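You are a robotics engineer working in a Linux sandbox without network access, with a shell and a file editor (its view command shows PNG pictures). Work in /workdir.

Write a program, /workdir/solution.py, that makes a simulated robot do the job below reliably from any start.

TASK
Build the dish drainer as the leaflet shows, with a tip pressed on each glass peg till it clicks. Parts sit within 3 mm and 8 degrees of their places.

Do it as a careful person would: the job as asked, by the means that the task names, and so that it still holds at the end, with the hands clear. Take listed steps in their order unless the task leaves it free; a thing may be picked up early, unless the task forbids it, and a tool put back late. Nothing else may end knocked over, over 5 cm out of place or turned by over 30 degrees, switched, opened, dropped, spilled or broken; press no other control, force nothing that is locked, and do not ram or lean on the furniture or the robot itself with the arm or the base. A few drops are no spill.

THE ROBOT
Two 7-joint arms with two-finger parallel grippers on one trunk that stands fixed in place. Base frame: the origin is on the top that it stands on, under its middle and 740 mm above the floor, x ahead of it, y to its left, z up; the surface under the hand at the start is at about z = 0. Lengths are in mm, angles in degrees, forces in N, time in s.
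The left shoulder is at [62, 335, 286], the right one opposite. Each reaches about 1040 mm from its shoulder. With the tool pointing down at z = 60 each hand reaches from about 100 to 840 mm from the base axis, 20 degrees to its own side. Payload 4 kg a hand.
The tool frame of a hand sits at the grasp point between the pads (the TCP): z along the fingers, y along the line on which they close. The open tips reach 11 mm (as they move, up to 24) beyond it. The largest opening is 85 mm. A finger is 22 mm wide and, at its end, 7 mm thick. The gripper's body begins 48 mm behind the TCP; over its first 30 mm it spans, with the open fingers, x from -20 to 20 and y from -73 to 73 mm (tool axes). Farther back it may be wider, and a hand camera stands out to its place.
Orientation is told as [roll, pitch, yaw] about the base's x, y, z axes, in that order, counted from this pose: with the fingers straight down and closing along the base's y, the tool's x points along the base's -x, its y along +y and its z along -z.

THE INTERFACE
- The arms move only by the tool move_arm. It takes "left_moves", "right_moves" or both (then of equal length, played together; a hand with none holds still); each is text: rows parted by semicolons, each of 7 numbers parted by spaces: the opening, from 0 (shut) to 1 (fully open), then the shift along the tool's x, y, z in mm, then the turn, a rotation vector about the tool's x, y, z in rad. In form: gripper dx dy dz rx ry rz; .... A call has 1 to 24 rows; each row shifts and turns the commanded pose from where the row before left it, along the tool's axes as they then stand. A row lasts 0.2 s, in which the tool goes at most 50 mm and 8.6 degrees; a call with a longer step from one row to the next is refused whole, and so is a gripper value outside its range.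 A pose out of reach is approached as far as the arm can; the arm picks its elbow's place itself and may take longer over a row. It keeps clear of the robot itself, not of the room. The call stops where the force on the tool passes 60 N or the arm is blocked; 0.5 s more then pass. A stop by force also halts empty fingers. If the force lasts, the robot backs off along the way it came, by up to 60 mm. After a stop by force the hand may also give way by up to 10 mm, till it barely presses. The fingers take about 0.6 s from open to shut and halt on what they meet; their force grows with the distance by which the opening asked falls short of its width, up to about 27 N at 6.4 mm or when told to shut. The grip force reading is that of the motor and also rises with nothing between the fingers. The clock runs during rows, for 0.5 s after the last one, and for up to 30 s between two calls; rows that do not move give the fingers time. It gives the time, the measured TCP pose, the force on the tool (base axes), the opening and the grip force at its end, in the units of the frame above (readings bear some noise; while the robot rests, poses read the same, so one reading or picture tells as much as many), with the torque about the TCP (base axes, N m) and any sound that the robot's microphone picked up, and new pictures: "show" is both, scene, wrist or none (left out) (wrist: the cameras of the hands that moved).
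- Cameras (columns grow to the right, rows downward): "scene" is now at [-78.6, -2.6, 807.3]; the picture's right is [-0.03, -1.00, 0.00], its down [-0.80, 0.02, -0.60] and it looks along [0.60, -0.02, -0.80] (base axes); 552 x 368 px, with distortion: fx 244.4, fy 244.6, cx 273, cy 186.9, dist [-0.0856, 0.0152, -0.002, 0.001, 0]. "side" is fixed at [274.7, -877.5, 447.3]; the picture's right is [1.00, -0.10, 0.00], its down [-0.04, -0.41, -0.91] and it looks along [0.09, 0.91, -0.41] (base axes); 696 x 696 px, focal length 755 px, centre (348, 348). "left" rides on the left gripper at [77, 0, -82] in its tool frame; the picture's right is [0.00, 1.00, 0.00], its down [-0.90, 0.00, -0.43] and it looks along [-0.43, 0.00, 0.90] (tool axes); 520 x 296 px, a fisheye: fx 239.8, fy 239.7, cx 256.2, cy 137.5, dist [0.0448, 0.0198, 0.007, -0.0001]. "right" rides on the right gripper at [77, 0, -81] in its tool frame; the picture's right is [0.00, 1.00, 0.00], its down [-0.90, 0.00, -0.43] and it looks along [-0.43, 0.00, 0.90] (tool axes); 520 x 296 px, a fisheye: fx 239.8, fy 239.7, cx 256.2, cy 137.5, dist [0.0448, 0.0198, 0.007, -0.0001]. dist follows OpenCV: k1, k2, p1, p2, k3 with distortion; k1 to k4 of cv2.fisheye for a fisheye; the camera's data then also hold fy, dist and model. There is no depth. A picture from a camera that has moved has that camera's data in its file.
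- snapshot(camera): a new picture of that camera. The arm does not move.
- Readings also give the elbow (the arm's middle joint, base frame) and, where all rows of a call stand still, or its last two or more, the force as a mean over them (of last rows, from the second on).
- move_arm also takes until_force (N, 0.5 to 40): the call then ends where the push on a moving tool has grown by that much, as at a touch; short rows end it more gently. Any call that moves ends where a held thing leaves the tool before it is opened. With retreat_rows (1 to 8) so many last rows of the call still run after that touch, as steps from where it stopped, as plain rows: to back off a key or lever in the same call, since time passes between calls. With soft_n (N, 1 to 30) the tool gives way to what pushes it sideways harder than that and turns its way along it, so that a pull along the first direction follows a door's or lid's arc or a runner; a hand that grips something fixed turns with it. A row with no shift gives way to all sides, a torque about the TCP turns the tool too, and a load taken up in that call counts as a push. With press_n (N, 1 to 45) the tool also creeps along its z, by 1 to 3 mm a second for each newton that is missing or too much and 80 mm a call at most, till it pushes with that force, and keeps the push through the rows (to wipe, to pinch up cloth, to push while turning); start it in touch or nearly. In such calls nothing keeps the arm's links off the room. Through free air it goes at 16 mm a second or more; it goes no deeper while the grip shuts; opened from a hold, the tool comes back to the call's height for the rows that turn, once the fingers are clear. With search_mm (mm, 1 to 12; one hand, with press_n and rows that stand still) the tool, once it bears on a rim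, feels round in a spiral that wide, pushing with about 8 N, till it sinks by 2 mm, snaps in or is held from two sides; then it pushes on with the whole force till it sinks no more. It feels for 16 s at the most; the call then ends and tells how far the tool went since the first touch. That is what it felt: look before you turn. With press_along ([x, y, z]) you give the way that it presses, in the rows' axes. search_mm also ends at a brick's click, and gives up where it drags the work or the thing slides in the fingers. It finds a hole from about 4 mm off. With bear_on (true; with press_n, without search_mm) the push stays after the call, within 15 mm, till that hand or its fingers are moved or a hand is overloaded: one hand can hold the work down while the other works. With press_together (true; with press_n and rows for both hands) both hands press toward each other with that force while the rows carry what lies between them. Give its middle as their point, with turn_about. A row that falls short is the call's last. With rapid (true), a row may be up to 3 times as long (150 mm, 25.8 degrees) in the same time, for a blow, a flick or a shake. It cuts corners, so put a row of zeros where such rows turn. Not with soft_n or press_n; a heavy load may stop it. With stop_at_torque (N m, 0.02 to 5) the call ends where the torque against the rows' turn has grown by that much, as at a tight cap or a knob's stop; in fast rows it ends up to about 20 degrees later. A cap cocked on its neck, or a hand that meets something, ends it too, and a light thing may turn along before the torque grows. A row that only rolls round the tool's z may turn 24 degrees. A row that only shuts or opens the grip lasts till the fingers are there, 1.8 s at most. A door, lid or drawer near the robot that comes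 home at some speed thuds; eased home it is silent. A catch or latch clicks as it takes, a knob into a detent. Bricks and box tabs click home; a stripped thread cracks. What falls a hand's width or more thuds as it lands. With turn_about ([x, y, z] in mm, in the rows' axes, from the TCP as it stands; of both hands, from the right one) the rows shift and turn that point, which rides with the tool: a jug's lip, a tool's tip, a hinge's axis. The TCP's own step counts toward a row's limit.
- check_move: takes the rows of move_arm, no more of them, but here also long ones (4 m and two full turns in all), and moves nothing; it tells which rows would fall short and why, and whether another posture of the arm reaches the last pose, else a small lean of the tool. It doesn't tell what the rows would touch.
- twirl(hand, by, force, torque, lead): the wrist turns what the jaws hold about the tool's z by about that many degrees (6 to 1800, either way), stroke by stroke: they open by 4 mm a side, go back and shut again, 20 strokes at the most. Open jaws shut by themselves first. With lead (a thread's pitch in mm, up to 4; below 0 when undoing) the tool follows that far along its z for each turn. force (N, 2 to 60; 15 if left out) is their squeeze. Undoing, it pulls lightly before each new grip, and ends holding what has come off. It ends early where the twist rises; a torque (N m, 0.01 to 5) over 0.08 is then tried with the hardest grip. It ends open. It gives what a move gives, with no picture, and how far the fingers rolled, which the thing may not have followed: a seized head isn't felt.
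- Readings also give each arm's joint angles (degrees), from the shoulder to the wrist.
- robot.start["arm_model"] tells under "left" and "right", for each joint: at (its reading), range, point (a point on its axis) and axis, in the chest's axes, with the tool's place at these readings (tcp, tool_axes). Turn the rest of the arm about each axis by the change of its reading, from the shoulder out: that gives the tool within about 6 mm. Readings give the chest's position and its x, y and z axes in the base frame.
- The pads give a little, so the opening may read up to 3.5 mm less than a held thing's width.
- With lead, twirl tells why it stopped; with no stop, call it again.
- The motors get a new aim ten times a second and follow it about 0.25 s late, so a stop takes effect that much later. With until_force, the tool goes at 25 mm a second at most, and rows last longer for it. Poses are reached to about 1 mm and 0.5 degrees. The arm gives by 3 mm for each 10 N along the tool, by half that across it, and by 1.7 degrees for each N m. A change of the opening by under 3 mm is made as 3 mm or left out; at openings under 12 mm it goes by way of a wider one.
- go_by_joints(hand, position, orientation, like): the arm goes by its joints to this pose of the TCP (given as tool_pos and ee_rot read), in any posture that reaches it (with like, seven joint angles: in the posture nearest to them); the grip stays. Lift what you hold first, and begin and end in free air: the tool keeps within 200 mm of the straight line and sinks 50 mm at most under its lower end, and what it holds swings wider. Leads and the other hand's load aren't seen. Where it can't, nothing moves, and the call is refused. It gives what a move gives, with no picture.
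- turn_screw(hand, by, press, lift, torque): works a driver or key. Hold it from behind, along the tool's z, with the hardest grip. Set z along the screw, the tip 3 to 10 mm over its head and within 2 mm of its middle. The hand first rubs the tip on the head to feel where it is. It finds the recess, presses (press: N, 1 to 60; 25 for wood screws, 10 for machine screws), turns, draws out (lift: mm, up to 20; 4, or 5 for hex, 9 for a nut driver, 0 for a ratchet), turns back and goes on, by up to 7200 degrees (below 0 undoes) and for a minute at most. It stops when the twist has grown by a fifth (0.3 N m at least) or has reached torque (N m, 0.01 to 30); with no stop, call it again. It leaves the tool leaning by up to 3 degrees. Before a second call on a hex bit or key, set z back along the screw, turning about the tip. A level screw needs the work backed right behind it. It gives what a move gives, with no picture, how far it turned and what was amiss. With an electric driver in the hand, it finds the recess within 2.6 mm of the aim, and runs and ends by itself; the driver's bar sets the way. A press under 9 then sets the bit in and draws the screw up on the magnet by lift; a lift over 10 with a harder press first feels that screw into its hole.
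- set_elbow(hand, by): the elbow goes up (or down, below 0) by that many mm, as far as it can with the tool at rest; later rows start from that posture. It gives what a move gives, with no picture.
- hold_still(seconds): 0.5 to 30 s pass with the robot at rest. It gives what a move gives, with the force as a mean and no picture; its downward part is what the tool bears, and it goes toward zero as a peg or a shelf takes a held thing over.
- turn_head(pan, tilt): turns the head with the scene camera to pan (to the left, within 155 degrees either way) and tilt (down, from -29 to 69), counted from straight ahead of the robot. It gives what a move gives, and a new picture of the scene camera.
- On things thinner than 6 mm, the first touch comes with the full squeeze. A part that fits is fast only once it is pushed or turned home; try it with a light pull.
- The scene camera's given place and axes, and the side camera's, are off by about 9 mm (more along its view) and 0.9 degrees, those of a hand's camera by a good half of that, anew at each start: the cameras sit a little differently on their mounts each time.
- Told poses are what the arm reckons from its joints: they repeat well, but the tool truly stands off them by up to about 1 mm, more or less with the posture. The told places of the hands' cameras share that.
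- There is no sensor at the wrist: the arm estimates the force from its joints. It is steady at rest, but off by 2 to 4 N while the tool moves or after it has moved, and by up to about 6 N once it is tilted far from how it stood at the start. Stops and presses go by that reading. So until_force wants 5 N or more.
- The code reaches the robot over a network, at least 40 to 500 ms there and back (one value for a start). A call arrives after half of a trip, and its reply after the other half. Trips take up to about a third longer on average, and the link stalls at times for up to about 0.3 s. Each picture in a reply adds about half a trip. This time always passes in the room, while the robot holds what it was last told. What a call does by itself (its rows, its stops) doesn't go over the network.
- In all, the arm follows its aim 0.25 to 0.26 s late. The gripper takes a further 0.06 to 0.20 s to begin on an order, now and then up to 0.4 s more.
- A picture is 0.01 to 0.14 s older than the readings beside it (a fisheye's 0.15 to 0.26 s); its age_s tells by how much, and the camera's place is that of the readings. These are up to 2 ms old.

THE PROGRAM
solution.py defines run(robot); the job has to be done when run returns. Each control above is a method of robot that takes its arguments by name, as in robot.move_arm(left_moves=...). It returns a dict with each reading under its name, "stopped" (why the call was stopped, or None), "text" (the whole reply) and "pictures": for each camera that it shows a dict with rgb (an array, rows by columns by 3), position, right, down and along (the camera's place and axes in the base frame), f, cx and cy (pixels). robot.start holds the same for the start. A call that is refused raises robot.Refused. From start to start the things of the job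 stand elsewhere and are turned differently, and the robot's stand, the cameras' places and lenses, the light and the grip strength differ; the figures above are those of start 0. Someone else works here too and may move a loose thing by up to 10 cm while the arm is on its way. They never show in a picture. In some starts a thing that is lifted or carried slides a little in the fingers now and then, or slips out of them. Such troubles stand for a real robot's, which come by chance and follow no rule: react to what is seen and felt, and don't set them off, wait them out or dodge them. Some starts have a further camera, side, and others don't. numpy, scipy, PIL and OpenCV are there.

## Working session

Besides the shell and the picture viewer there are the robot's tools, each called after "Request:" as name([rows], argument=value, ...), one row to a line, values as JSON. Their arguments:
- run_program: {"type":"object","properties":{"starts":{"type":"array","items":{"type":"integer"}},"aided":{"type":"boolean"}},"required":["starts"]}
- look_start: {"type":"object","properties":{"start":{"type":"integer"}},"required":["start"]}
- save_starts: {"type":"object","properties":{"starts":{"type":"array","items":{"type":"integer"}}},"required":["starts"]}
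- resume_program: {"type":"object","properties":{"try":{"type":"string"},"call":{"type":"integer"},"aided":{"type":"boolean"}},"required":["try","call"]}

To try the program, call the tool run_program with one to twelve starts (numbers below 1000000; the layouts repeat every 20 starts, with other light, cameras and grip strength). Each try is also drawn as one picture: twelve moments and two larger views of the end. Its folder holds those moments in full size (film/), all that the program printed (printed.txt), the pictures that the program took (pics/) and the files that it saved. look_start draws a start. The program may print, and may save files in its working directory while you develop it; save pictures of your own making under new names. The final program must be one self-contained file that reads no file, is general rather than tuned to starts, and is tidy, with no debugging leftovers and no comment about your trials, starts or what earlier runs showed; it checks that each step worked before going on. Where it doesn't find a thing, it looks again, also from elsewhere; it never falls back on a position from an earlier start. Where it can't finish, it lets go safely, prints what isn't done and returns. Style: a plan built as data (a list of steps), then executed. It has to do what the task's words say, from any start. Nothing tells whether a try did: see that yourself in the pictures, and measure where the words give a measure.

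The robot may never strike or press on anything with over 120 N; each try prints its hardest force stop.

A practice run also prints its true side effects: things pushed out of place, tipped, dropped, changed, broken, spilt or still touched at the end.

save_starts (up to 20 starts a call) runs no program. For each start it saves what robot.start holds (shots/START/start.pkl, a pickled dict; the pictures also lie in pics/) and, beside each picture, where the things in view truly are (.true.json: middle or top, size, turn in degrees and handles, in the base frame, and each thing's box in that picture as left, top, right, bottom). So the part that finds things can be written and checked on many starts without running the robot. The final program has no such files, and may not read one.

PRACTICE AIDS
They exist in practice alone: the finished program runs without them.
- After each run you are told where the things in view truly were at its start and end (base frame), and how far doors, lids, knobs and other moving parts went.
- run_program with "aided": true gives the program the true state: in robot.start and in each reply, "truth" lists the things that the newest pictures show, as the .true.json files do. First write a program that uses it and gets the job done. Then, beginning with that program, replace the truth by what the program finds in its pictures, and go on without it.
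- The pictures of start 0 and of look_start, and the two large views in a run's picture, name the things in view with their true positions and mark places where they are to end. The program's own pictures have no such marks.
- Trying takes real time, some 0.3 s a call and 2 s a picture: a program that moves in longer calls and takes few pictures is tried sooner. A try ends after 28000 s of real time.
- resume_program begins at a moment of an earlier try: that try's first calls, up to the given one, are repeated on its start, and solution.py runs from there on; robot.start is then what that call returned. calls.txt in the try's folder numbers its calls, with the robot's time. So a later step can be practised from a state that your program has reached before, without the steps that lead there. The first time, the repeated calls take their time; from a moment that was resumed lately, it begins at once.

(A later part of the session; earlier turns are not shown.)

```bash
cd /workdir && cat src/f_paths.py src/g_looking.py
```

```text
# ---------------------------------------------------------------- choosing postures and travelling between them

# A path is a list of tool poses, each with the fingers' opening there.
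Option = namedtuple("Option", "path cost")
Reach = namedtuple("Reach", "arm path joints cost")
FINGER_ROOM, HAND_ROOM, ARM_ROOM, TRAVEL_ROOM = 0.7, 3.0, 15.0, 18.0
TRAVEL_HEIGHTS = (120.0, 165.0, 235.0)
SIDESTEPS = sorted(itertools.product((0, 25, -25), repeat=2), key=np.linalg.norm)


def raised(T, by):
    return shift(z=by) @ T


def backed(T, by):
    return T @ shift(z=-by)


def hand_room(path, solids):
    """Spare room round the hand along a path; below zero where it would touch."""
    stops = [path[0]]
    for (start, _), (end, opening) in zip(path, path[1:]):
        count = int(gap_between(start, end)[0] / 12) + 1
        stops += [(start + (end - start) * (k + 1) / count, opening) for k in range(count)]
    room = np.inf
    for T, opening in sorted(stops, key=lambda stop: stop[0][2, 3]):
        fingers, rest = hand_balls(opening)
        balls = np.vstack([fingers + (0, 0, 0, FINGER_ROOM), rest + (0, 0, 0, HAND_ROOM)])
        room = min(room, ball_gap(balls_at(T, balls), solids))
        if room < 0:
            break
    return room


def roomy(options, solids, least=0.0):
    """The options that the hand has room for, the tight ones made dearer."""
    rooms = [hand_room(option.path, solids) for option in options]
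    return [Option(option.path, option.cost + 0.6 / (1 + room)) for option, room in zip(options, rooms) if room >= least]


class Mover:
    """Finds postures that an arm can take without touching anything, and brings it there."""

    def __init__(self, rig, scene):
        self.rig, self.scene = rig, scene

    def reach(self, arm, options, start):
        """The cheapest way for an arm to follow one of the options, coming from a posture; or None."""
        if not options:
            return None
        kin, solids = arm.kin, self.scene.obstacles(apart_from=arm)
        seeds = np.array([kin.seeds(option.path[0][0]) for option in options])
        tries = seeds.shape[1]
        joints, good, strain, stages = seeds.reshape(-1, 7), True, 0, []
        for k in range(len(options[0].path)):
            targets = np.repeat([option.path[k][0] for option in options], tries, 0)
            joints, reached = kin.solve(targets, joints, *((0.0, 6) if k else (0.5, 24)))
            good, strain = good & reached, np.maximum(strain, kin.strain(joints)[0])
            stages.append(joints)
        stages = np.stack(stages, 1)
        costs = np.repeat([option.cost for option in options], tries) + strain + 0.25 * abs(stages[:, 0] - start).max(1)
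        for k in sorted(np.nonzero(good)[0], key=lambda k: costs[k]):
            if all(ball_gap(kin.link_balls(points), solids) > ARM_ROOM for points in kin.forward(stages[k])[0]):
                return Reach(arm, options[k // tries].path, stages[k], costs[k])
        return None

    def reaches(self, options):
        """The way of each empty hand to follow one of the options, the cheapest first."""
        found = [self.reach(arm, options, arm.joints) for arm in self.rig.arms if arm.load is None]
        return sorted(filter(None, found), key=lambda reach: reach.cost + self.changeover(reach.arm))

    def carried(self, arm):
        """The hand and its load as balls in the tool's frame."""
        balls = list(hand_balls(arm.opening))
        if arm.load:
            balls.append(balls_at(arm.load.T, arm.load.kind.skin))
        return np.vstack(balls)

    def swing_is_clear(self, arm, start, end, room):
        count = int(np.degrees(abs(end - start).max()) / 5) + 4
        points, _, tools = arm.kin.forward(np.linspace(start, end, count))
        other = as_solids(self.rig.other(arm).balls())
        solids = Model.joined([self.scene.obstacles(), other])
        around = Model.joined([self.scene.obstacles(apart_from=arm), other])
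        hand = self.carried(arm)
        return all(ball_gap(balls_at(tool, hand), solids) > room and ball_gap(arm.kin.link_balls(p), around) > 5
                   for p, tool in zip(points, tools))

    def heights(self, arm, T, joints):
        """This pose and higher ones, each with its posture; of those only the high ones, if there are any.
        Where the hand is close to something, the higher ones also lie a step away from that."""
        hand, solids = self.carried(arm), self.scene.obstacles()
        around = Model.joined([solids, as_solids(self.rig.other(arm).balls())])
        balls = balls_at(T, hand)
        lowest = (balls[:, 2] - balls[:, 3]).min()
        result = [(T, joints)]
        for higher in (raised(T, level - lowest) for level in TRAVEL_HEIGHTS if level > lowest + 10):
            aside = max((shift(*step) @ higher for step in SIDESTEPS),
                        key=lambda S: min(ball_gap(balls_at(S, hand), around), TRAVEL_ROOM + 4))
            found, reached = arm.kin.solve(aside[None], result[-1][1][None], rounds=10)
            if not reached[0] or ball_gap(balls_at(higher, hand_balls(arm.opening)[1]), solids) < 0:
                break
            result.append((aside, found[0]))
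        return result[1:] if len(result) > 1 and lowest < TRAVEL_HEIGHTS[0] - 10 else result

    def route(self, arm, T, joints):
        """A pose to rise to, postures to swing through, and the pose to come down from."""
        ends = sorted(itertools.product(self.heights(arm, arm.T, arm.joints), self.heights(arm, T, joints)),
                      key=lambda pair: pair[0][0][2, 3] + pair[1][0][2, 3])
        for room in (TRAVEL_ROOM, TRAVEL_ROOM / 3):
            for (up, start), (down, end) in ends:
                if self.swing_is_clear(arm, start, end, room):
                    return up, [start, end], down
            for (up, start), (down, end) in (ends[-1], ends[0]):
                for share in (0.5, 0.2, 0.8):
                    via = start + share * (end - start)
                    via[1:6] = np.radians([5, np.degrees(via[2]) / 2, 85, 0, 80])
                    if self.swing_is_clear(arm, start, via, room) and self.swing_is_clear(arm, via, end, room):
                        return up, [start, via, end], down
        raise Setback(f"the {arm.name} arm has no free way to its goal")

    def stages(self, arm, start, end):
        """Cuts a joint move into pieces that each keep near to a straight line."""
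        places = arm.kin.forward(np.linspace(start, end, 9))[2][:, :3, 3]
        astray = np.linalg.norm(places - np.linspace(places[0], places[-1], 9), axis=1).max()
        if astray < 130 and places[:, 2].min() > min(places[0, 2], places[-1, 2]) - 30:
            return [end]
        return self.stages(arm, start, (start + end) / 2) + self.stages(arm, (start + end) / 2, end)

    def go(self, reach):
        """Brings an arm to the start of its path, with the other one out of the way."""
        self.park(self.rig.other(reach.arm))
        self.travel(reach.arm, reach.path[0][0], reach.joints[0])

    def travel(self, arm, T, joints):
        """Brings the tool to a pose in free air, in the given posture."""
        up, postures, down = self.route(arm, T, joints)
        self.climb(arm, up)
        steps = [q for a, b in zip(postures, postures[1:]) for q in self.stages(arm, a, b)]
        for q in steps[:-1]:
            self.swing(arm, q, arm.kin.forward(q[None])[2][0])
        self.swing(arm, steps[-1], down)
        if down is not T:
            self.expect(arm, arm.glide(raised(T, down[2, 3] - T[2, 3]), T))
        if max(gap_between(arm.T, T)) > 6:
            raise Setback(f"the {arm.name} arm fell short of its goal")

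    def swing(self, arm, joints, T):
        """By the joints to a pose; if the robot refuses that, by rows along the same way."""
        try:
            stopped = arm.swing(joints, T)
        except Setback:
            stopped = arm.glide(*arm.kin.forward(np.linspace(arm.joints, joints, 7)[1:-1])[2], T, until_force=20)
        self.expect(arm, stopped)

    def expect(self, arm, stopped):
        """Checks a move through free air."""
        arm.check_load()
        if stopped:
            raise Setback(f"the {arm.name} arm was stopped: {stopped}")

    def climb(self, arm, T):
        """Straight up to a pose's height, then over to it."""
        if T[2, 3] > arm.T[2, 3] + 1:
            self.expect(arm, arm.glide(raised(arm.aim, T[2, 3] - arm.aim[2, 3]), T))

    def set_fingers(self, arm, opening):
        """Opens or narrows an empty hand, higher up if it has no room for that here."""
        if hand_room([(arm.T, max(opening, arm.opening))], self.scene.obstacles()) < 5:
            self.climb(arm, self.heights(arm, arm.T, arm.joints)[:2][-1][0])
        if abs(arm.opening - opening) > 1.5:
            arm.grip(opening)

    def parking(self, arm):
        return np.radians([10 * arm.kin.sense * np.sign(arm.kin.foot[1]), -18, 0, 72, 0, 58, 0])

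    def parked(self, arm):
        return abs(arm.joints - self.parking(arm)).max() < 0.3

    def changeover(self, arm):
        """The cost of getting the other arm out of this one's way."""
        return 0 if self.parked(self.rig.other(arm)) else 0.4

    def park(self, arm):
        if not self.parked(arm):
            self.travel(arm, arm.kin.forward(self.parking(arm)[None])[2][0], self.parking(arm))
# ---------------------------------------------------------------- looking about

CAMERA_AT, CAMERA_LOOKS = np.array([77, 0, -82]), np.array([-0.43, 0, 0.9])
HEAD_TURNS = [(0, 55), (25, 55), (-25, 55), (0, 40), (45, 45), (-45, 45)]
CALIBRATION_VIEWS = [(180, 15), (180, 35), (180, -12), (110, 10), (250, 10), (140, 30), (220, 30), (60, 15)]


def aimed(spot, distance, yaw, pitch):
    """The tool's pose that shows a spot in the middle of the hand's camera."""
    axes = (turn(Z, yaw) @ turn(Y, pitch) @ HAND_DOWN)[:3, :3]
    return pose(spot - axes @ (CAMERA_AT + distance * CAMERA_LOOKS), axes)


class Lookout:
    """Finds the kit, sets the cameras right, and searches for parts."""

    def __init__(self, rig, scene, mover):
        self.rig, self.scene, self.mover = rig, scene, mover
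        self.unseen, self.visits = np.zeros((0, 3)), []

    def kit_bodies(self):
        return [Body(TRAY, [self.scene.kit]), Body(BOARD, [self.scene.kit])]

    def find_kit(self):
        for pan, tilt in HEAD_TURNS:
            view = self.rig.head_view(pan, tilt)
            self.scene.kit = Frame(match_kit(view, placed(view.robot)), (20, 20, 0.5), (0.05, 0.05, 3))
            sight = self.scene.sight(view, self.kit_bodies())
            if agreement(fit([sight], view.chain, (6, 4, 2), 2.0)) > 0.55:
                self.scene.parts = self.scene.stocked()
                return
        raise Setback("the tray was not found")

    def calibrate(self, arm):
        """Finds how the hand's camera sits on the hand, from several views of the tray. Returns the views."""
        views, first = [], all(other.mount is None for other in self.rig.arms)
        self.mover.set_fingers(arm, FULL_OPENING)
        for yaw, pitch in CALIBRATION_VIEWS:
            path = [(aimed(carry(self.scene.kit.T, (0, 0, 25)), 270, yaw, pitch), FULL_OPENING)]
            reach = self.mover.reach(arm, roomy([Option(path, 0)], self.scene.obstacles()), arm.joints)
            if reach is None:
                continue
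            self.mover.go(reach)
            views.append(arm.look())
            if len(views) >= 4 and self.fit_camera(arm, views, first):
                return views
        raise Setback(f"the {arm.name} hand's camera could not be set right")

    def fit_camera(self, arm, views, first):
        start = match_kit(views[0], placed(views[0].robot)) if first else self.scene.kit.T
        kit = Frame(start, (15, 15, 1.5) if first else 0.6, (0.07, 0.07, 3) if first else 0.1)
        arm.mount.T = arm.mount.expected.copy()
        sights = [Sight(view, [Body(TRAY, [kit]), view.robot[0]], [Body(BOARD, [kit])] + view.robot[1:]) for view in views]
        fit(sights, [kit, arm.mount], (14, 12, 8, 6), 5.0)
        edges = fit(sights, [kit, arm.mount] + [view.chain[0] for view in views], (4, 3, 2, 2))
        if agreement(edges) < 0.65:
            return False
        if first:
            self.scene.kit = Frame(kit.T)
            self.scene.parts = self.scene.stocked()
        arm.error = self.scene.kit.T @ inverse(kit.T)
        for view in views:
            view.chain[0].T = view.chain[0].expected = arm.error @ view.chain[0].T
        return True

    def view_of(self, spot, distance):
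        """A view of a spot by the hand that has it easiest, from a side from which it was not seen lately."""
        sides = [unit(eye - spot) for seen, eye in self.visits if np.linalg.norm(seen - spot) < 50][-3:]
        options = []
        for yaw, pitch, more in itertools.product(range(0, 360, 45), (18, -5, 40, -20), (0, 70)):
            T = aimed(spot, distance + more, yaw, pitch)
            stale = sum(max(0, 1 - np.linalg.norm(unit(carry(T, CAMERA_AT) - spot) - side) / 0.6) for side in sides)
            if self.shows(T, spot):
                options.append(Option([(T, FULL_OPENING)], 0.01 * abs(pitch - 18) + more / 100 + 3 * stale))
        for reach in self.mover.reaches(roomy(options, self.scene.obstacles(), TRAVEL_ROOM)):
            self.visits.append((spot, carry(reach.path[0][0], CAMERA_AT)))
            try:
                self.mover.set_fingers(reach.arm, FULL_OPENING)
                self.mover.go(reach)
            except Setback:
                continue
            return reach.arm.look()
        return None

    def shows(self, T, spot):
        """Whether nothing that is known stands in the line of sight."""
        eye = carry(T, CAMERA_AT)
        return self.scene.obstacles().cast(eye, unit(spot - eye)[None])[0][0] > np.linalg.norm(spot - eye) - 50

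    def take_in(self, view):
        self.scene.update(view)
        eye = view.T[:3, 3]
        distance = np.linalg.norm(self.unseen - eye, axis=1)
        free = placed(self.scene.sight(view, []).others).cast(eye, unit(self.unseen - eye))[0] > distance - 15
        self.unseen = self.unseen[~(free & view.inside(view.pixels(self.unseen), 12) & (distance < 460))]

    def table_spots(self):
        spots = carry(self.scene.kit.T, level_grid((-380, 200), (-680, 700), 30, 40).reshape(-1, 3))
        fixed = Model.joined([ROOM.at(self.scene.kit.T), TRUNK] + [arm.kin.column() for arm in self.rig.arms])
        return spots[(fixed.clearance(spots) > 10) & (spots[:, 0] > 0)]

    def next_spot(self, near, visited):
        """Where a missing part was glimpsed, or else the unseen stretch of the table that is nearest to a spot."""
        def promise(hint):
            visits = sum(np.linalg.norm(hint.spot - spot) < 60 for spot in visited)
            known = [part.kind.model.at(part.T) for part in self.scene.parts if part.kind.colour == hint.colour]
            if len(self.scene.clutter) and hint.colour != TEAL:
                known.append(as_solids(self.scene.clutter))
            room = Model.joined(known).clearance(hint.spot[None])[0] if known else 60
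            return hint.weight * 0.35 ** visits * np.clip(room / 40, 0.1, 1)

        colours = [kind.colour for kind in self.scene.missing()]
        best = max((hint for hint in self.scene.hints if hint.colour in colours), key=promise, default=None)
        if best and promise(best) > 0.2:
            return best.spot
        if not len(self.unseen):
            self.unseen = self.table_spots()
        weight = np.exp(-np.linalg.norm(self.unseen - near, axis=1) / 150)
        apart = np.linalg.norm(self.unseen[:, None] - self.unseen, axis=2)
        best = (np.exp(-(apart / 130) ** 2) @ weight).argmax()
        spot, self.unseen = self.unseen[best], self.unseen[apart[best] > 60]
        return spot

    def search(self, near, views=(), limit=24):
        """Looks over the table, outward from a spot, till every part is accounted for."""
        self.unseen, visited = self.table_spots(), []
        for view in views:
            self.take_in(view)
        while self.scene.missing() and len(visited) < limit:
            spot = self.next_spot(near, visited)
            view = self.view_of(spot, 260)
            visited.append(spot)
            if view:
                self.take_in(view)
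        self.scene.hints, self.scene.lost_near = [], None

    def inspect(self, part):
        """Close looks at a part, from other sides while it is not clear how it lies."""
        spot = part.middle
        for _ in range(3):
            view = self.view_of(spot, 190)
            if view:
                self.scene.update(view, part)
            part = next((other for other in self.scene.loose(part.kind)
                         if np.linalg.norm(other.middle - spot) < 0.4 * part.kind.size), None)
            if part is None or part.lead >= CLEAR_LEAD:
                break
        if part:
            part.lead = max(part.lead, 0)
            part.inspected = True

    def glance(self):
        """Checks from the head that the pot, which a hand could knock over, has not been moved."""
        for part in self.scene.loose(POT):
            middle = (part.middle + self.scene.kit.T[:3, 3]) / 2
            view = self.rig.head_view(round(np.degrees(np.arctan2(middle[1], middle[0] + 150))), 58)
            if agreement(fit([self.scene.sight(view, self.kit_bodies())], view.chain, (8, 4, 2), 2.0)) > 0.45:
                self.scene.check_pot(view)

    def verify(self, part, views):
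        """Marks a fitted part as home if it is seen seated. A doubt is settled by views from other sides."""
        views, slot, part.home = list(views), part.slot, False
        self.visits += [(part.middle, view.T[:3, 3]) for view in views]
        for more in (True, True, False):
            off = views and self.scene.misfit(part, views)
            if off and off[0] < SEATED and off[1] < 6:
                part.chain[0], part.home = Part.in_slot(slot, self.scene.goal(slot)).chain[0], part.fast
                self.scene.refine(part, views)
                return
            view = more and self.view_of(carry(part.T, (0, 0, part.kind.hull[:, 2].max() - 10)), 180)
            if view:
                self.scene.locate(view)
                views.append(view)
        if not off:
            self.scene.forget(part)
        elif not slot.clicks:
            part.slot = None
        raise Setback(f"the {slot.kind.name} is not seen seated")

    def overview(self):
        """Views of the whole drainer from a few sides."""
        views = [view for view in (self.view_of(carry(self.scene.kit.T, (0, 0, 70)), 260) for _ in range(3)) if view]
        for view in views:
            self.scene.locate(view)
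        return views

    def prepare(self):
        self.find_kit()
        arms = sorted(self.rig.arms, key=lambda arm: -arm.kin.foot[1])
        views = [view for arm in arms for view in self.calibrate(arm)]
        self.search(carry(self.scene.kit.T, (-180, 0, 30)), views)
```

```bash
cd /workdir && cat src/h_choosing.py src/i_handling.py
```

```text
# ---------------------------------------------------------------- choosing a hand and a grasp

Job = namedtuple("Job", "part grasp pick place cost tries", defaults=(0,))
STANDOFF, LIFT, HOVER, RETREAT = 45.0, 40.0, 14.0, 40.0


def workable(T):
    """Whether the fingers point downward enough and close on a fairly level line."""
    return T[2, 2] < -0.45 and abs(T[2, 1]) < 0.45


def takings(part, grasp):
    return [Option([(backed(T, STANDOFF), grasp.opening), (T, grasp.opening), (T, grasp.width),
                    (raised(T, LIFT), grasp.width)], 3 * abs(T[2, 1]))
            for T in (part.T @ symmetry @ grasp.T for symmetry in part.kind.symmetries) if workable(T)]


def puttings(kind, goals, depth, tool, grasp):
    """The ways to the goals for a part that is held with the tool at this pose in its frame."""
    return [Option([(raised(T, depth + HOVER), grasp.width), (T, grasp.width), (T, grasp.opening),
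                    (backed(T, RETREAT), grasp.opening)], 3 * abs(T[2, 1]))
            for T in (goal @ symmetry @ tool for goal in goals for symmetry in kind.symmetries) if workable(T)]


class Chooser:
    def __init__(self, rig, scene, mover):
        self.rig, self.scene, self.mover = rig, scene, mover
        self.staged = []

    def missed(self, T):
        """Whether a grasp like this one has failed lately."""
        return any(np.linalg.norm(T[:3, 3] - miss[:3, 3]) < 8 and T[:3, 2] @ miss[:3, 2] > 0.98
                   and abs(T[:3, 1] @ miss[:3, 1]) > 0.93 for miss in self.scene.misses[-3:])

    def job(self, part, goals, depth, steep=False):
        """The cheapest way to take a part, if need be from nearly over its top, and bring it to one of the goals."""
        best, solids = None, self.scene.obstacles(without=[part])
        for grasp in (grasp for grasp in part.kind.grasps if not steep or grasp.T[2, 2] < -0.85):
            if best and grasp.cost > best.grasp.cost + 0.25 * best.cost - 0.2:
                break
            takes, puts = takings(part, grasp), puttings(part.kind, goals, depth, grasp.T, grasp)
            takes = puts and roomy([take for take in takes if not self.missed(take.path[1][0])], solids)
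            puts = takes and roomy(puts, solids)
            for arm in self.rig.arms if puts else ():
                pick = self.mover.reach(arm, takes, arm.joints)
                place = pick and self.mover.reach(arm, puts, pick.joints[-1])
                if place:
                    cost = grasp.cost + pick.cost + place.cost + self.mover.changeover(arm)
                    if best is None or cost < best.cost:
                        best = Job(part, grasp, pick, place, cost)
        return best

    def putting(self, arm, goals, depth):
        """The cheapest way to bring what an arm already holds to one of the goals, or None."""
        puts = puttings(arm.load.kind, goals, depth, inverse(arm.load.T), arm.job.grasp)
        return self.mover.reach(arm, roomy(puts, self.scene.obstacles()), arm.joints)

    def free_places(self, part, rest):
        """A few poses on the tray or the mat where a part has room to lie this way, and to be taken again."""
        kind, solids = part.kind, self.scene.obstacles(without=[part])
        hull, margins = carry(rest, kind.hull), level_grid((-14, 15), (-14, 15), 0, 7).reshape(-1, 3)
        outline = thinned((thinned(hull * (1, 1, 0), 4)[:, None] + margins).reshape(-1, 3), 3)
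        spots = sorted(level_grid((-150, 70), (-378, 380), 0, 30).reshape(-1, 3),
                       key=lambda spot: np.linalg.norm(spot - (-30, RAIL_Y, 0)))

        def free():
            for spot, yaw in itertools.product(spots, [0] if kind.round and abs(rest[2, 2]) > 0.9 else [90, 270, 0, 180]):
                T = self.scene.kit.T @ shift(*spot) @ turn(Z, yaw)
                if np.linalg.norm(T[:2, 3] - part.middle[:2]) > 25 and self.level(carry(T, outline), solids):
                    T[2, 3] = ground_under(T[None, :3, 3], solids)[0] - hull[:, 2].min()
                    yield T @ rest

        return list(itertools.islice((T for T in itertools.islice(free(), 40) if self.can_right(kind, T, solids)), 6))

    @staticmethod
    def level(outline, solids):
        grounds = (ground_under(points, solids) for points in (outline[::20], outline))
        return all(np.ptp(ground) < 1.5 and ground.max() < TRAY_FLOOR + 2 for ground in grounds)

    def can_right(self, kind, T, solids):
        """Whether a part at this pose stands upright, or could be taken so as to turn it toward that."""
        righted = UPRIGHT if T[2, 2] > -0.5 else turn(Y, 90)
        grasps = [grasp for grasp in kind.grasps if any(workable(righted @ symmetry @ grasp.T) for symmetry in kind.symmetries)]
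        takes = (roomy(takings(Part.lying(kind, T), grasp), solids, 0.3) for grasp in grasps)
        return T[2, 2] > 0.9 or any(self.mover.reach(arm, options, arm.joints)
                                    for options in itertools.islice(filter(None, takes), 3) for arm in self.rig.arms)

    def staging(self, parts):
        """A way to set one of the parts down as, or else where, it is easier to take; or None."""
        for rest, part in itertools.product(parts[0].kind.handy, parts):
            moved_before = any(np.linalg.norm(part.middle[:2] - spot) < 20 for spot in self.staged)
            if not moved_before or rest[2, 2] > part.T[2, 2] + 0.5:
                job = self.job(part, self.free_places(part, rest), 0)
                if job:
                    self.staged.append(carry(job.place.path[1][0] @ inverse(job.grasp.T), part.kind.middle)[:2])
                    return job
        return None
# ---------------------------------------------------------------- taking, fitting and releasing

TOUCH = 7
# Spots round its aim, across and along the fingers' closing line, at which a part is tried in turn.
PECKS = [(0, 0), (0, 0), (1.2, 0), (-1.2, 0), (0, 1.2), (0, -1.2), (2.4, 0), (-2.4, 0), (0, 2.4), (0, -2.4)]
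# A tip between the fingers looks this much farther from the camera than it is.
TIP_LEAD = 1.0
# How a part may have slid in the fingers: mm downward, and mm by which its far end has swung.
SLIDES = [(0, 0), (5, 0), (10, 0), (0, 6), (0, -6), (0, 13), (0, -13)]


def beside(arm, goal, across, along):
    closing = unit(arm.T[:3, 1] * (1, 1, 0))
    return shift(*across * np.cross(closing, Z) + along * closing) @ goal


def poised(arm, goal, height):
    """The tool's pose that holds its load so high over a goal. A slight tilt is left as it is."""
    now = arm.aim @ arm.load.T
    T = arm.load.kind.nearest(goal, now) @ shift(z=height)
    if gap_between(now, T)[1] < min(0.7, 55 / arm.load.kind.size):
        T[:3, :3] = now[:3, :3]
    return T @ inverse(arm.load.T)


def height_over(arm, goal):
    return carry(inverse(goal) @ arm.T, arm.load.T[:3, 3])[2]


def lower(arm, goal, height, step, force=TOUCH):
    """Lowers the load toward a height over its goal till it bears. Returns the height that it gets to."""
    arm.glide(poised(arm, goal, height), step=step, until_force=force)
    arm.check_load()
    return height_over(arm, goal)


def peck(arm, goal, depth, into):
    """Feels gently how far the load starts into a slot of this depth."""
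    height = lower(arm, goal, depth + 3, 1.2)
    return depth - (height if height > depth + 4.5 else lower(arm, goal, depth - into, 1))


def hook(arm, goal, depth, into):
    """Dips one corner of the pot into its fence, draws it into the fence's corner and rights it there.
    Returns how far it then is in."""
    def tool(aside, height, lean):
        corner = POT.hull.min(0)
        T = goal @ shift(*corner + (aside, aside, height)) @ turn(X, 6 * lean) @ turn(Y, -4 * lean) @ shift(*-corner)
        return POT.nearest(T, arm.aim @ arm.load.T) @ inverse(arm.load.T)

    arm.glide(tool(3, depth + 4, 1), step=4)
    if not arm.glide(tool(3, depth - 3.5, 1), step=1.5, until_force=TOUCH):
        arm.glide(tool(-1.5, depth - 3.5, 1), tool(-1.5, depth - 3.5, 0.5), tool(-1.5, depth - 3.5, 0), step=1.5)
        arm.glide(tool(-1, depth - into - 2, 0), step=1, until_force=TOUCH)
    arm.check_load()
    return depth - height_over(arm, goal)


def lift(arm, goal, height):
    """Takes the load straight up to a height over its goal."""
    arm.glide(raised(arm.aim, max(height - height_over(arm, goal), 0) + slack(arm)), step=4)
    arm.check_load()


def slack(arm):
    """How far the arm has given under its push."""
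    return 0.3 * max(arm.push - 2, 0)


def press(arm, seat, limit):
    """Pushes the tool down toward a pose till a click, in stages aimed anew, since the arm gives sideways."""
    for _ in range(14):
        if arm.clicked or arm.push > limit or arm.T[2, 3] < seat[2, 3] - 5:
            return
        arm.glide(pose([*seat[:2, 3], arm.aim[2, 3] - 2], arm.aim[:3, :3]), step=1)
        arm.check_load()


class Handler:
    def __init__(self, rig, scene, mover):
        self.rig, self.scene, self.mover = rig, scene, mover

    def take(self, job):
        """Picks a part up, if a last look shows it as it was."""
        arm, kind, grasp, planned = job.pick.arm, job.part.kind, job.grasp, job.part.T
        self.scene.misses.append(job.pick.path[1][0])
        self.mover.set_fingers(arm, grasp.opening)
        self.mover.go(job.pick)
        self.scene.update(arm.look(), job.part)
        part = next((part for part in self.scene.loose(kind) if part.lies_at(planned, 6, 12)), None)
        if part is None or self.scene.lost_near is not None and np.linalg.norm(self.scene.lost_near - part.middle) < 150:
            raise Setback(f"things are not as they were last seen round the {kind.name}")
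        T = kind.nearest(part.T, planned) @ inverse(planned) @ job.pick.path[1][0]
        stopped = arm.glide(backed(T, 14), until_force=9) or arm.glide(T, step=2, until_force=9)
        stopped = stopped or gap_between(arm.T, T)[0] > 3
        if not stopped:
            arm.grip(0)
        if stopped or not -4.5 < arm.opening - grasp.width < 2:
            arm.grip(grasp.opening)
            arm.glide(backed(T, STANDOFF), step=10)
            part.lead, part.inspected = 0, False
            raise Setback(f"the fingers missed the {kind.name}")
        self.scene.misses.pop()
        self.scene.parts.remove(part)
        arm.load = Part.held(kind, from_twist(twist_of(inverse(arm.T) @ T) * (1, 0, 1, 0, 1, 0)) @ inverse(grasp.T), grasp)
        arm.job, arm.held_width, arm.clicked = job._replace(part=part), arm.opening, False
        self.mover.expect(arm, arm.glide(raised(arm.aim, LIFT), step=8))

    def align(self, arm, hosts=()):
        """Sets right, by one picture, where the tool, its load and the parts that are to take the load are.
        Returns the share of the load's edges that the picture confirms."""
        view, load = arm.look(), arm.load
        arm.check_load()
        self.scene.locate(view, hosts)
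        arm.adopt(view)

        def try_out(part, reaches):
            view.robot[-1] = Body(part.kind.model, view.chain[:1] + part.chain)
            return agreement(fit([self.scene.sight(view, view.robot[-1:])], part.chain[:1], reaches, 2.0), 1.2), part

        before = load.T
        best = try_out(load, (6, 3, 2))
        if best[0] < (0.3 if load.kind is TIP else PRESENT):
            pinch, down = shift(z=finger_end(arm.opening) - 10), arm.T[2, :3] * (-1, 0, -1)
            slid = [shift(*mm * down) @ pinch @ turn(Y, 110 * swing / load.kind.size) @ inverse(pinch) @ before
                    for mm, swing in SLIDES if not (swing and load.kind is TIP)]
            other = max((try_out(Part.held(load.kind, T, arm.job.grasp, 4), (8, 5, 3, 2)) for T in slid),
                        key=lambda tried: tried[0])
            best = other if other[0] > max(best[0] + 0.15, 0.55) else best
        arm.load = best[1]
        return best[0]

    def gauge(self, arm, slot):
        """Touches the load on the rim of its slot. That tells what a picture cannot: how far from the camera it is.
        Returns the spot if, instead, a hoop has found its holes there."""
        goal = beside(arm, self.scene.goal(slot), 0, 3.5)
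        sunk = peck(arm, goal, slot.depth, 9)
        if sunk > 7.5 and slot.kind is HOOP:
            return goal
        if sunk > 7.5:
            raise Setback(f"the {slot.kind.name} did not touch where it should")
        sight = arm.load.T[:3, 3] - arm.mount.T[:3, 3]
        arm.load = Part.held(slot.kind, shift(*sight * sunk / (arm.T[2, :3] @ sight)) @ arm.load.T, arm.job.grasp, 0.6)
        return None

    def bring_in(self, arm, slot):
        """Starts the load into its slot and, unless it is a push fit, lowers it to its seat. Returns that seat."""
        hosts = [self.scene.fitted(name) for name in slot.hosts]
        self.align(arm, hosts)
        lower(arm, self.scene.goal(slot), slot.depth + 7, 2)
        start = hook if slot.kind is POT else peck
        for attempt, (across, along) in enumerate(PECKS):
            self.align(arm, hosts)
            if attempt == (0 if slot.clicks else 1):
                goal = self.gauge(arm, slot)
                if goal is not None and self.sink(arm, goal, hosts):
                    return goal
                lift(arm, self.scene.goal(slot), slot.depth + 5)
                self.align(arm, hosts)
            goal = beside(arm, self.scene.goal(slot), across + TIP_LEAD * slot.clicks, along)
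            if start(arm, goal, slot.depth, 6) > 2 and (slot.clicks or self.sink(arm, goal, hosts)):
                return goal
            lift(arm, goal, slot.depth + 5)
        raise Setback(f"the {slot.kind.name} does not go in")

    def sink(self, arm, goal, hosts):
        """Lowers a load that has entered its slot on to its seat."""
        for force in (9, 12):
            if lower(arm, goal, -6, 1.5, force) > SEATED - 1:
                self.align(arm, hosts)
            if height_over(arm, goal) < SEATED:
                return True
        return False

    def insert(self, place, slot):
        """Fits the part in hand into its slot and lets go. Returns the part."""
        arm = place.arm
        self.mover.go(place)
        goal = self.bring_in(arm, slot)
        if slot.clicks:
            press(arm, poised(arm, goal, 0), 26)
            if not arm.clicked and (self.align(arm) < 0.5 or height_over(arm, goal) < -SEATED
                                    or not Part(slot.kind, [Frame(arm.T @ arm.load.T)]).lies_at(goal, slot.depth, 12)):
                raise Setback(f"the {slot.kind.name} has not taken")
        part = Part.in_slot(slot, self.scene.goal(slot) @ shift(z=0 if arm.clicked else max(height_over(arm, goal), 0)))
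        part.fast = arm.clicked or not slot.clicks
        self.let_go(arm, part)
        return part

    def let_go(self, arm, part):
        """Takes the push off, opens and backs away from what is now this part of the scene."""
        arm.glide(raised(arm.aim, slack(arm)), step=2)
        self.scene.parts.append(part)
        arm.load = None
        arm.grip(arm.job.grasp.opening)
        self.mover.expect(arm, arm.glide(backed(arm.aim, RETREAT), step=12))

    def press_home(self, part):
        """Presses a tip that sits on its peg home with the ends of shut fingers. Returns the arm that did."""
        top = (0, 0, part.kind.hull[:, 2].max() + finger_end(0))
        poses = [pose(carry(self.scene.goal(part.slot), top), (turn(Z, yaw) @ HAND_DOWN)[:3, :3]) for yaw in range(0, 360, 30)]
        options = roomy([Option([(raised(T, 35), 0), (T, 0)], 0) for T in poses], self.scene.obstacles(without=[part]), -1)
        reach = next(iter(self.mover.reaches(options)), None)
        if reach is None:
            raise Setback(f"no hand gets at {part.slot.name}")
        arm = reach.arm
        self.mover.set_fingers(arm, 0)
        self.mover.go(reach)
        view, arm.clicked = arm.look(), False
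        self.scene.locate(view, [self.scene.fitted(name) for name in part.slot.hosts])
        arm.adopt(view)
        seat = pose(carry(self.scene.goal(part.slot), top), arm.aim[:3, :3])
        arm.glide(raised(seat, 14), seat, step=(4, 1), until_force=TOUCH)
        press(arm, seat, 28)
        part.fast = arm.clicked or arm.push > 24 and abs(arm.T[2, 3] - seat[2, 3]) < 1.5
        self.mover.expect(arm, arm.glide(raised(seat, RETREAT), step=12))
        return arm

    def set_down(self, place):
        """Sets the part in hand down at the end of a path and lets go."""
        arm, kind = place.arm, place.arm.load.kind
        goal = place.path[1][0] @ arm.load.T
        self.mover.go(place)
        self.align(arm)
        T = goal @ inverse(arm.load.T)
        arm.glide(raised(T, 8), raised(T, -10), step=(3, 1), until_force=6)
        arm.check_load()
        self.let_go(arm, Part.lying(kind, goal))

    def put_back(self, place, stand):
        """Returns the part in hand to a vacant stand."""
        self.mover.go(place)
        self.bring_in(place.arm, Slot("stand", stand.kind, inverse(self.scene.kit.T) @ stand.T, STAND_DEPTH))
        self.let_go(place.arm, stand)

    def abandon(self, arm):
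        """Lowers the part in hand on to whatever is under it and lets go."""
        arm.glide(raised(arm.aim, -400), step=3, until_force=TOUCH)
        part = Part.lying(arm.load.kind, arm.T @ arm.load.T)
        self.let_go(arm, part)
        self.scene.forget(part)
```

```bash
cd /workdir && cat src/j_job.py src/z_dev.py
```

```text
# ---------------------------------------------------------------- carrying out the plan


class Builder:
    def __init__(self, robot):
        self.rig = Rig(robot)
        self.scene = Scene(self.rig)
        self.mover = Mover(self.rig, self.scene)
        self.lookout, self.chooser, self.handler = (
            helper(self.rig, self.scene, self.mover) for helper in (Lookout, Chooser, Handler))

    def done(self, slot):
        part = self.scene.fitted(slot.name)
        return part is not None and part.home

    def undone(self):
        return [slot for slot in PLAN if not self.done(slot)]

    def carry_out(self, slot):
        """Works on one step till it is done or has failed too often."""
        setbacks = 0
        for _ in range(24):
            if self.done(slot) or setbacks > 7 or not all(map(self.scene.fitted, slot.hosts)):
                return
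            try:
                self.clear_hands()
                if not self.advance(slot):
                    return
            except Setback as setback:
                setbacks += 1
                print(f"{slot.name}: {setback}")

    def advance(self, slot):
        """Does the next thing that a step needs. False if there is nothing left to try."""
        scene, fitted = self.scene, self.scene.fitted(slot.name)
        if fitted:
            self.secure(fitted)
            return True
        goal = scene.goal(slot)
        self.lookout.glance()
        if scene.missing() and (scene.lost_near is not None or not scene.loose(slot.kind)):
            self.lookout.search(goal[:3, 3] if scene.lost_near is None else scene.lost_near)
            return bool(scene.loose(slot.kind) or scene.fitted(slot.name))
        scene.lost_near = None
        parts = sorted(scene.loose(slot.kind), key=lambda part: np.linalg.norm(part.middle - goal[:3, 3]))
        if any(self.use([part for part in parts if part.standing == standing], slot) for standing in (False, True)):
            return True
        scene.misses, self.chooser.staged = [], []
        for part in parts:
            part.lead, part.inspected = 0, False
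            scene.clutter = scene.clutter[part.kind.model.at(part.T).clearance(scene.clutter[:, :3]) > 10]
        raise Setback(f"no hand gets at a {slot.kind.name}")

    def use(self, parts, slot):
        """Fits one of these parts, or first looks at it or lays it handier. False if no hand gets at any."""
        for part in parts:
            if part.lead < CLEAR_LEAD and not part.inspected:
                self.lookout.inspect(part)
                return True
            job = self.chooser.job(part, [self.scene.goal(slot)], slot.depth, steep=slot.clicks)
            if job:
                self.handler.take(job)
                self.check(self.handler.insert(job.place, slot), job.place.arm)
                return True
        job = parts and self.chooser.staging(parts)
        if job:
            self.handler.take(job)
            self.handler.set_down(job.place)
        return bool(job)

    def secure(self, part):
        """Sees to a part that is in its slot but not known to be home."""
        if part.slot.clicks:
            self.check(part, self.handler.press_home(part))
        else:
            part.fast = True
            self.lookout.verify(part, [])

    def check(self, part, arm):
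        view = arm.look()
        self.scene.locate(view)
        self.lookout.verify(part, [view])

    def review(self):
        """Looks whether all that was fitted still sits in its place."""
        try:
            self.clear_hands()
            views = self.lookout.overview()
            for part in [part for part in self.scene.parts if part.home]:
                self.lookout.verify(part, views)
        except Setback as setback:
            print(setback)

    def clear_hands(self):
        """Puts down what a hand still holds after a setback, or notes where it was lost."""
        for arm in self.rig.arms:
            try:
                arm.check_load()
                if arm.load:
                    self.put_away(arm)
            except Slipped:
                self.scene.lost_near, arm.load = arm.T[:3, 3] * (1, 1, 0.2), None

    def put_away(self, arm):
        """Returns a load to a stand; if that fails, lays it in a free place; if that fails, lowers it where it is."""
        kind, picked, tries = arm.load.kind, arm.job.part, arm.job.tries
        arm.job = arm.job._replace(tries=tries + 1)
        for stand in self.scene.vacant(self.scene.stocked([kind]))[-1:]:
            place = tries == 0 and self.chooser.putting(arm, [stand.T], STAND_DEPTH)
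            if place:
                return self.handler.put_back(place, stand)
        goals = [goal for rest in kind.handy for goal in self.chooser.free_places(picked, rest)]
        place = tries < 2 and self.chooser.putting(arm, goals + [picked.T] * (not picked.standing), 10)
        return self.handler.set_down(place) if place else self.handler.abandon(arm)

    def finish(self):
        """Empties the hands and takes them clear."""
        for action in [self.clear_hands] * 3 + [lambda arm=arm: self.mover.park(arm) for arm in self.rig.arms]:
            try:
                action()
            except Setback as setback:
                print(setback)


def run(robot):
    builder = Builder(robot)
    try:
        builder.lookout.prepare()
        for _ in range(3):
            for slot in builder.undone():
                builder.carry_out(slot)
            builder.review()
            if not builder.undone():
                break
    except Setback as setback:
        print(setback)
    builder.finish()
    undone = [slot.name for slot in builder.undone()]
    print("Not done: " + ", ".join(undone) if undone else "The dish drainer is built.")


# ======== development hooks
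import pickle as _pk, time as _tm, os as _os
np.set_printoptions(suppress=True, linewidth=200, precision=2)
cv2.setNumThreads(1)
_LOG = dict(slot=None, views=[], n=0, t0=_tm.time(), rig=None, scene=None)
def six(T): v=twist_of(T); return np.r_[v[:3],np.degrees(v[3:])].round(2)
def desc(p):
    T=p.T; return f"{p.kind.name.split()[-1]}{p.middle.round(1).tolist()} tilt{np.degrees(np.arccos(T[2,2].clip(-1,1))):.0f} yaw{np.degrees(np.arctan2(T[1,1],T[0,1]))-90:.0f} d{p.seen_from:.0f} L{p.lead:.2f}"
def say(*a):
    r=_LOG['rig']; print(f"[{r.reading['time']:.0f}s c{_LOG['n']} r{_tm.time()-_LOG['t0']:.0f} p{_tm.process_time():.0f}]",*a,file=open('log.txt','a'))
def _wrap(cls,name):
    def deco(f):
        old=getattr(cls,name)
        setattr(cls,name,lambda *a,**k: f(old,*a,**k))
    return deco
@_wrap(Rig,'__init__')
def _(old,s,robot): old(s,robot); _LOG['rig']=s; _pk.dump({k:v for k,v in robot.start.items() if k!='pictures'},open('start.pkl','wb'))
@_wrap(Scene,'__init__')
def _(old,s,rig): old(s,rig); _LOG['scene']=s
@_wrap(Rig,'call')
def _(old,s,c,**k):
    old(s,c,**k); _LOG['n']+=1
    with open('replies.txt','a') as f: f.write(f"--- {_LOG['n']} {c} { {a:(b if len(str(b))<60 else str(b)[:60]+'..') for a,b in k.items()} }\n{s.reading['text']}\n")
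    r=s.reading; extra=[l for l in r['text'].split('\n') if l and not l.startswith(('left joints allow','right joints allow','left_','right_','time','chest','head pan','truth','picture'))]
    for arm in s.arms:
        sl=_LOG['slot']
        if sl and arm.load and c=='move_arm' and f'{arm.name}_moves' in k and 'show' not in k:
            P=arm.T@arm.load.T; G=_LOG['scene'].goal(sl); d=six(inverse(G)@sl.kind.nearest(P,G))
            say('    mv',len(k[f'{arm.name}_moves'].split(';')),{a:b for a,b in k.items() if 'moves' not in a},'foot',d.round(1),'F',np.round(arm.read('contact_force'),1),'w',arm.opening,*[e.split('; the commanded')[0].replace('the force on the tool changed by as much as was asked','F')[:170] for e in extra]); return
    if r['stopped'] or any('sound' in e for e in extra): say('    !',c,*[e[:170] for e in extra])
def _pstate(p): return dict(kind=p.kind.name,chain=[(f.T.copy(),f.expected.copy(),f.spread.copy()) for f in p.chain],seen=p.seen_from,standing=p.standing,slot=p.slot.name if p.slot else None,home=p.home,lead=p.lead,inspected=p.inspected,fast=p.fast)
@_wrap(Arm,'look')
def _(old,s):
    v=old(s); sc=_LOG['scene']; r=s.rig.reading; i=len(_LOG['views']); v.number=i; _LOG['views'].append(1)
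    _os.makedirs('views',exist_ok=True)
    _pk.dump(dict(cam=s.name,pic=r['pictures'].get(s.name),reading={k:x for k,x in r.items() if k!='pictures'},error={a.name:a.error for a in s.rig.arms},mount=s.mount.T.copy(),mount0=s.mount.expected,mounts={a.name:a.mount and a.mount.T.copy() for a in s.rig.arms},asked={a.name:a.asked for a in s.rig.arms},held=s.held_width,
        kit=sc.kit.T.copy(),parts=[_pstate(p) for p in sc.parts],load=_pstate(s.load) if s.load else None,grasp=tuple(s.job.grasp) if s.job else None,clutter=sc.clutter,call=_LOG['n']),open(f'views/{i}.pkl','wb'))
    return v
@_wrap(Scene,'update')
def _(old,s,view,*a,**k):
    before=list(s.parts); t=_tm.time(); r=old(s,view,*a,**k)
    gone=[p for p in before if p not in s.parts]; new=[p for p in s.parts if p not in before]
    if gone or new or a: say(f"  view {getattr(view,'number','-')} ({_tm.time()-t:.1f}s)",*['-'+desc(p)+';' for p in gone],*['+'+desc(p)+';' for p in new])
    return r
@_wrap(Lookout,'fit_camera')
def _(old,s,arm,views,first):
    r=old(s,arm,views,first); say('camera',arm.name,r,six(inverse(arm.mount.expected)@arm.mount.T),'kit',six(s.scene.kit.T),'err',six(arm.error)); return r
@_wrap(Lookout,'search')
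def _(old,s,*a,**k):
    r=old(s,*a,**k); say('search done; missing',[k.name for k in s.scene.missing()]); return r
@_wrap(Chooser,'job')
def _(old,s,part,goals,depth,*a,**k):
    t=_tm.time(); j=old(s,part,goals,depth,*a,**k)
    f=lambda T:f"tilt{np.degrees(np.arccos(-T[2,2].clip(-1,1))):.0f} cam{np.degrees(np.arctan2(T[1,0],T[0,0])):.0f}"
    say(f'job {_tm.time()-t:.1f}s',desc(part),j and f"{j.pick.arm.name} g{[g is j.grasp for g in part.kind.grasps].index(True)} cost{j.cost:.2f} pick {f(j.pick.path[1][0])} place {f(j.place.path[1][0])}"); return j
@_wrap(Handler,'take')
def _(old,s,job):
    old(s,job); a=job.pick.arm; say('  taken w',a.held_width,'load',six(job.grasp.T@a.load.T).round(1))
@_wrap(Handler,'align')
def _(old,s,arm,*a,**k):
    e0=arm.T; l0=arm.load.T; r=old(s,arm,*a,**k); L=arm.load; m=carry(arm.T@L.T,L.kind.middle)
    tr=[np.array(t['centre'])-m for t in s.rig.reading.get('truth') or [] if t['name']==L.kind.name]; tr=[d for d in tr if np.linalg.norm(d)<25]
    say('  align',len(_LOG['views'])-1,'load',six(arm.load.T@inverse(l0)).round(1),'tool',six(inverse(e0)@arm.T)[:3].round(1),f'ok {r:.2f}',*[f'TRUE{(d@arm.T[:3,:3]).round(1)}' for d in tr]); return r
@_wrap(Handler,'gauge')
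def _(old,s,arm,slot):
    l0=arm.load.T; r=old(s,arm,slot); say('  gauge',six(arm.load.T@inverse(l0))[:3].round(1)); return r
@_wrap(Scene,'forget')
def _(old,s,part): say('  FORGET',desc(part)); return old(s,part)
@_wrap(Rig,'head_view')
def _(old,s,*a):
    v=old(s,*a); _os.makedirs('views',exist_ok=True); _pk.dump(dict(pic=s.reading['pictures']['scene'],reading={k:x for k,x in s.reading.items() if k!='pictures'}),open(f"views/head{_LOG['n']}.pk",'wb')); return v
@_wrap(Handler,'insert')
def _(old,s,job,slot):
    _LOG['slot']=slot
    try: return old(s,job,slot)
    finally: _LOG['slot']=None
@_wrap(Handler,'press_home')
def _(old,s,part): say('  PRESS_HOME'); return old(s,part)
@_wrap(Handler,'set_down')
def _(old,s,place): say('  SET_DOWN',place.path[1][0][:3,3].round()); return old(s,place)
@_wrap(Scene,'misfit')
def _(old,s,part,views):
    r=old(s,part,views); say('  misfit',part.slot.name,[v.number for v in views],r and np.round(r,1),r and round(agreement(s.refine(part,views,(2,)),1.2),2)); return r
@_wrap(Builder,'review')
def _(old,s): say('===== REVIEW'); return old(s)
class _TimeUp(BaseException): pass
@_wrap(Builder,'advance')
def _(old,s,slot):
    if s.rig.reading['time']>_LOG.get('limit',2200): raise _TimeUp()
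    return old(s,slot)
_START=int(_os.getcwd().split('start')[-1]) if 'start' in _os.getcwd() else -1
_run=run
def run(robot):
    try: _run(robot)
    except _TimeUp: print('TIME UP')
    except Exception:
        import traceback; say(traceback.format_exc()); raise
@_wrap(Builder,'carry_out')
def _(old,s,slot): say('=====',slot.name); return old(s,slot)
_print=print
def print(*a,**k):
    if 'file' in k: return _print(*a,**k)
    say('PRINT',*a); _print(*a,**k)
```

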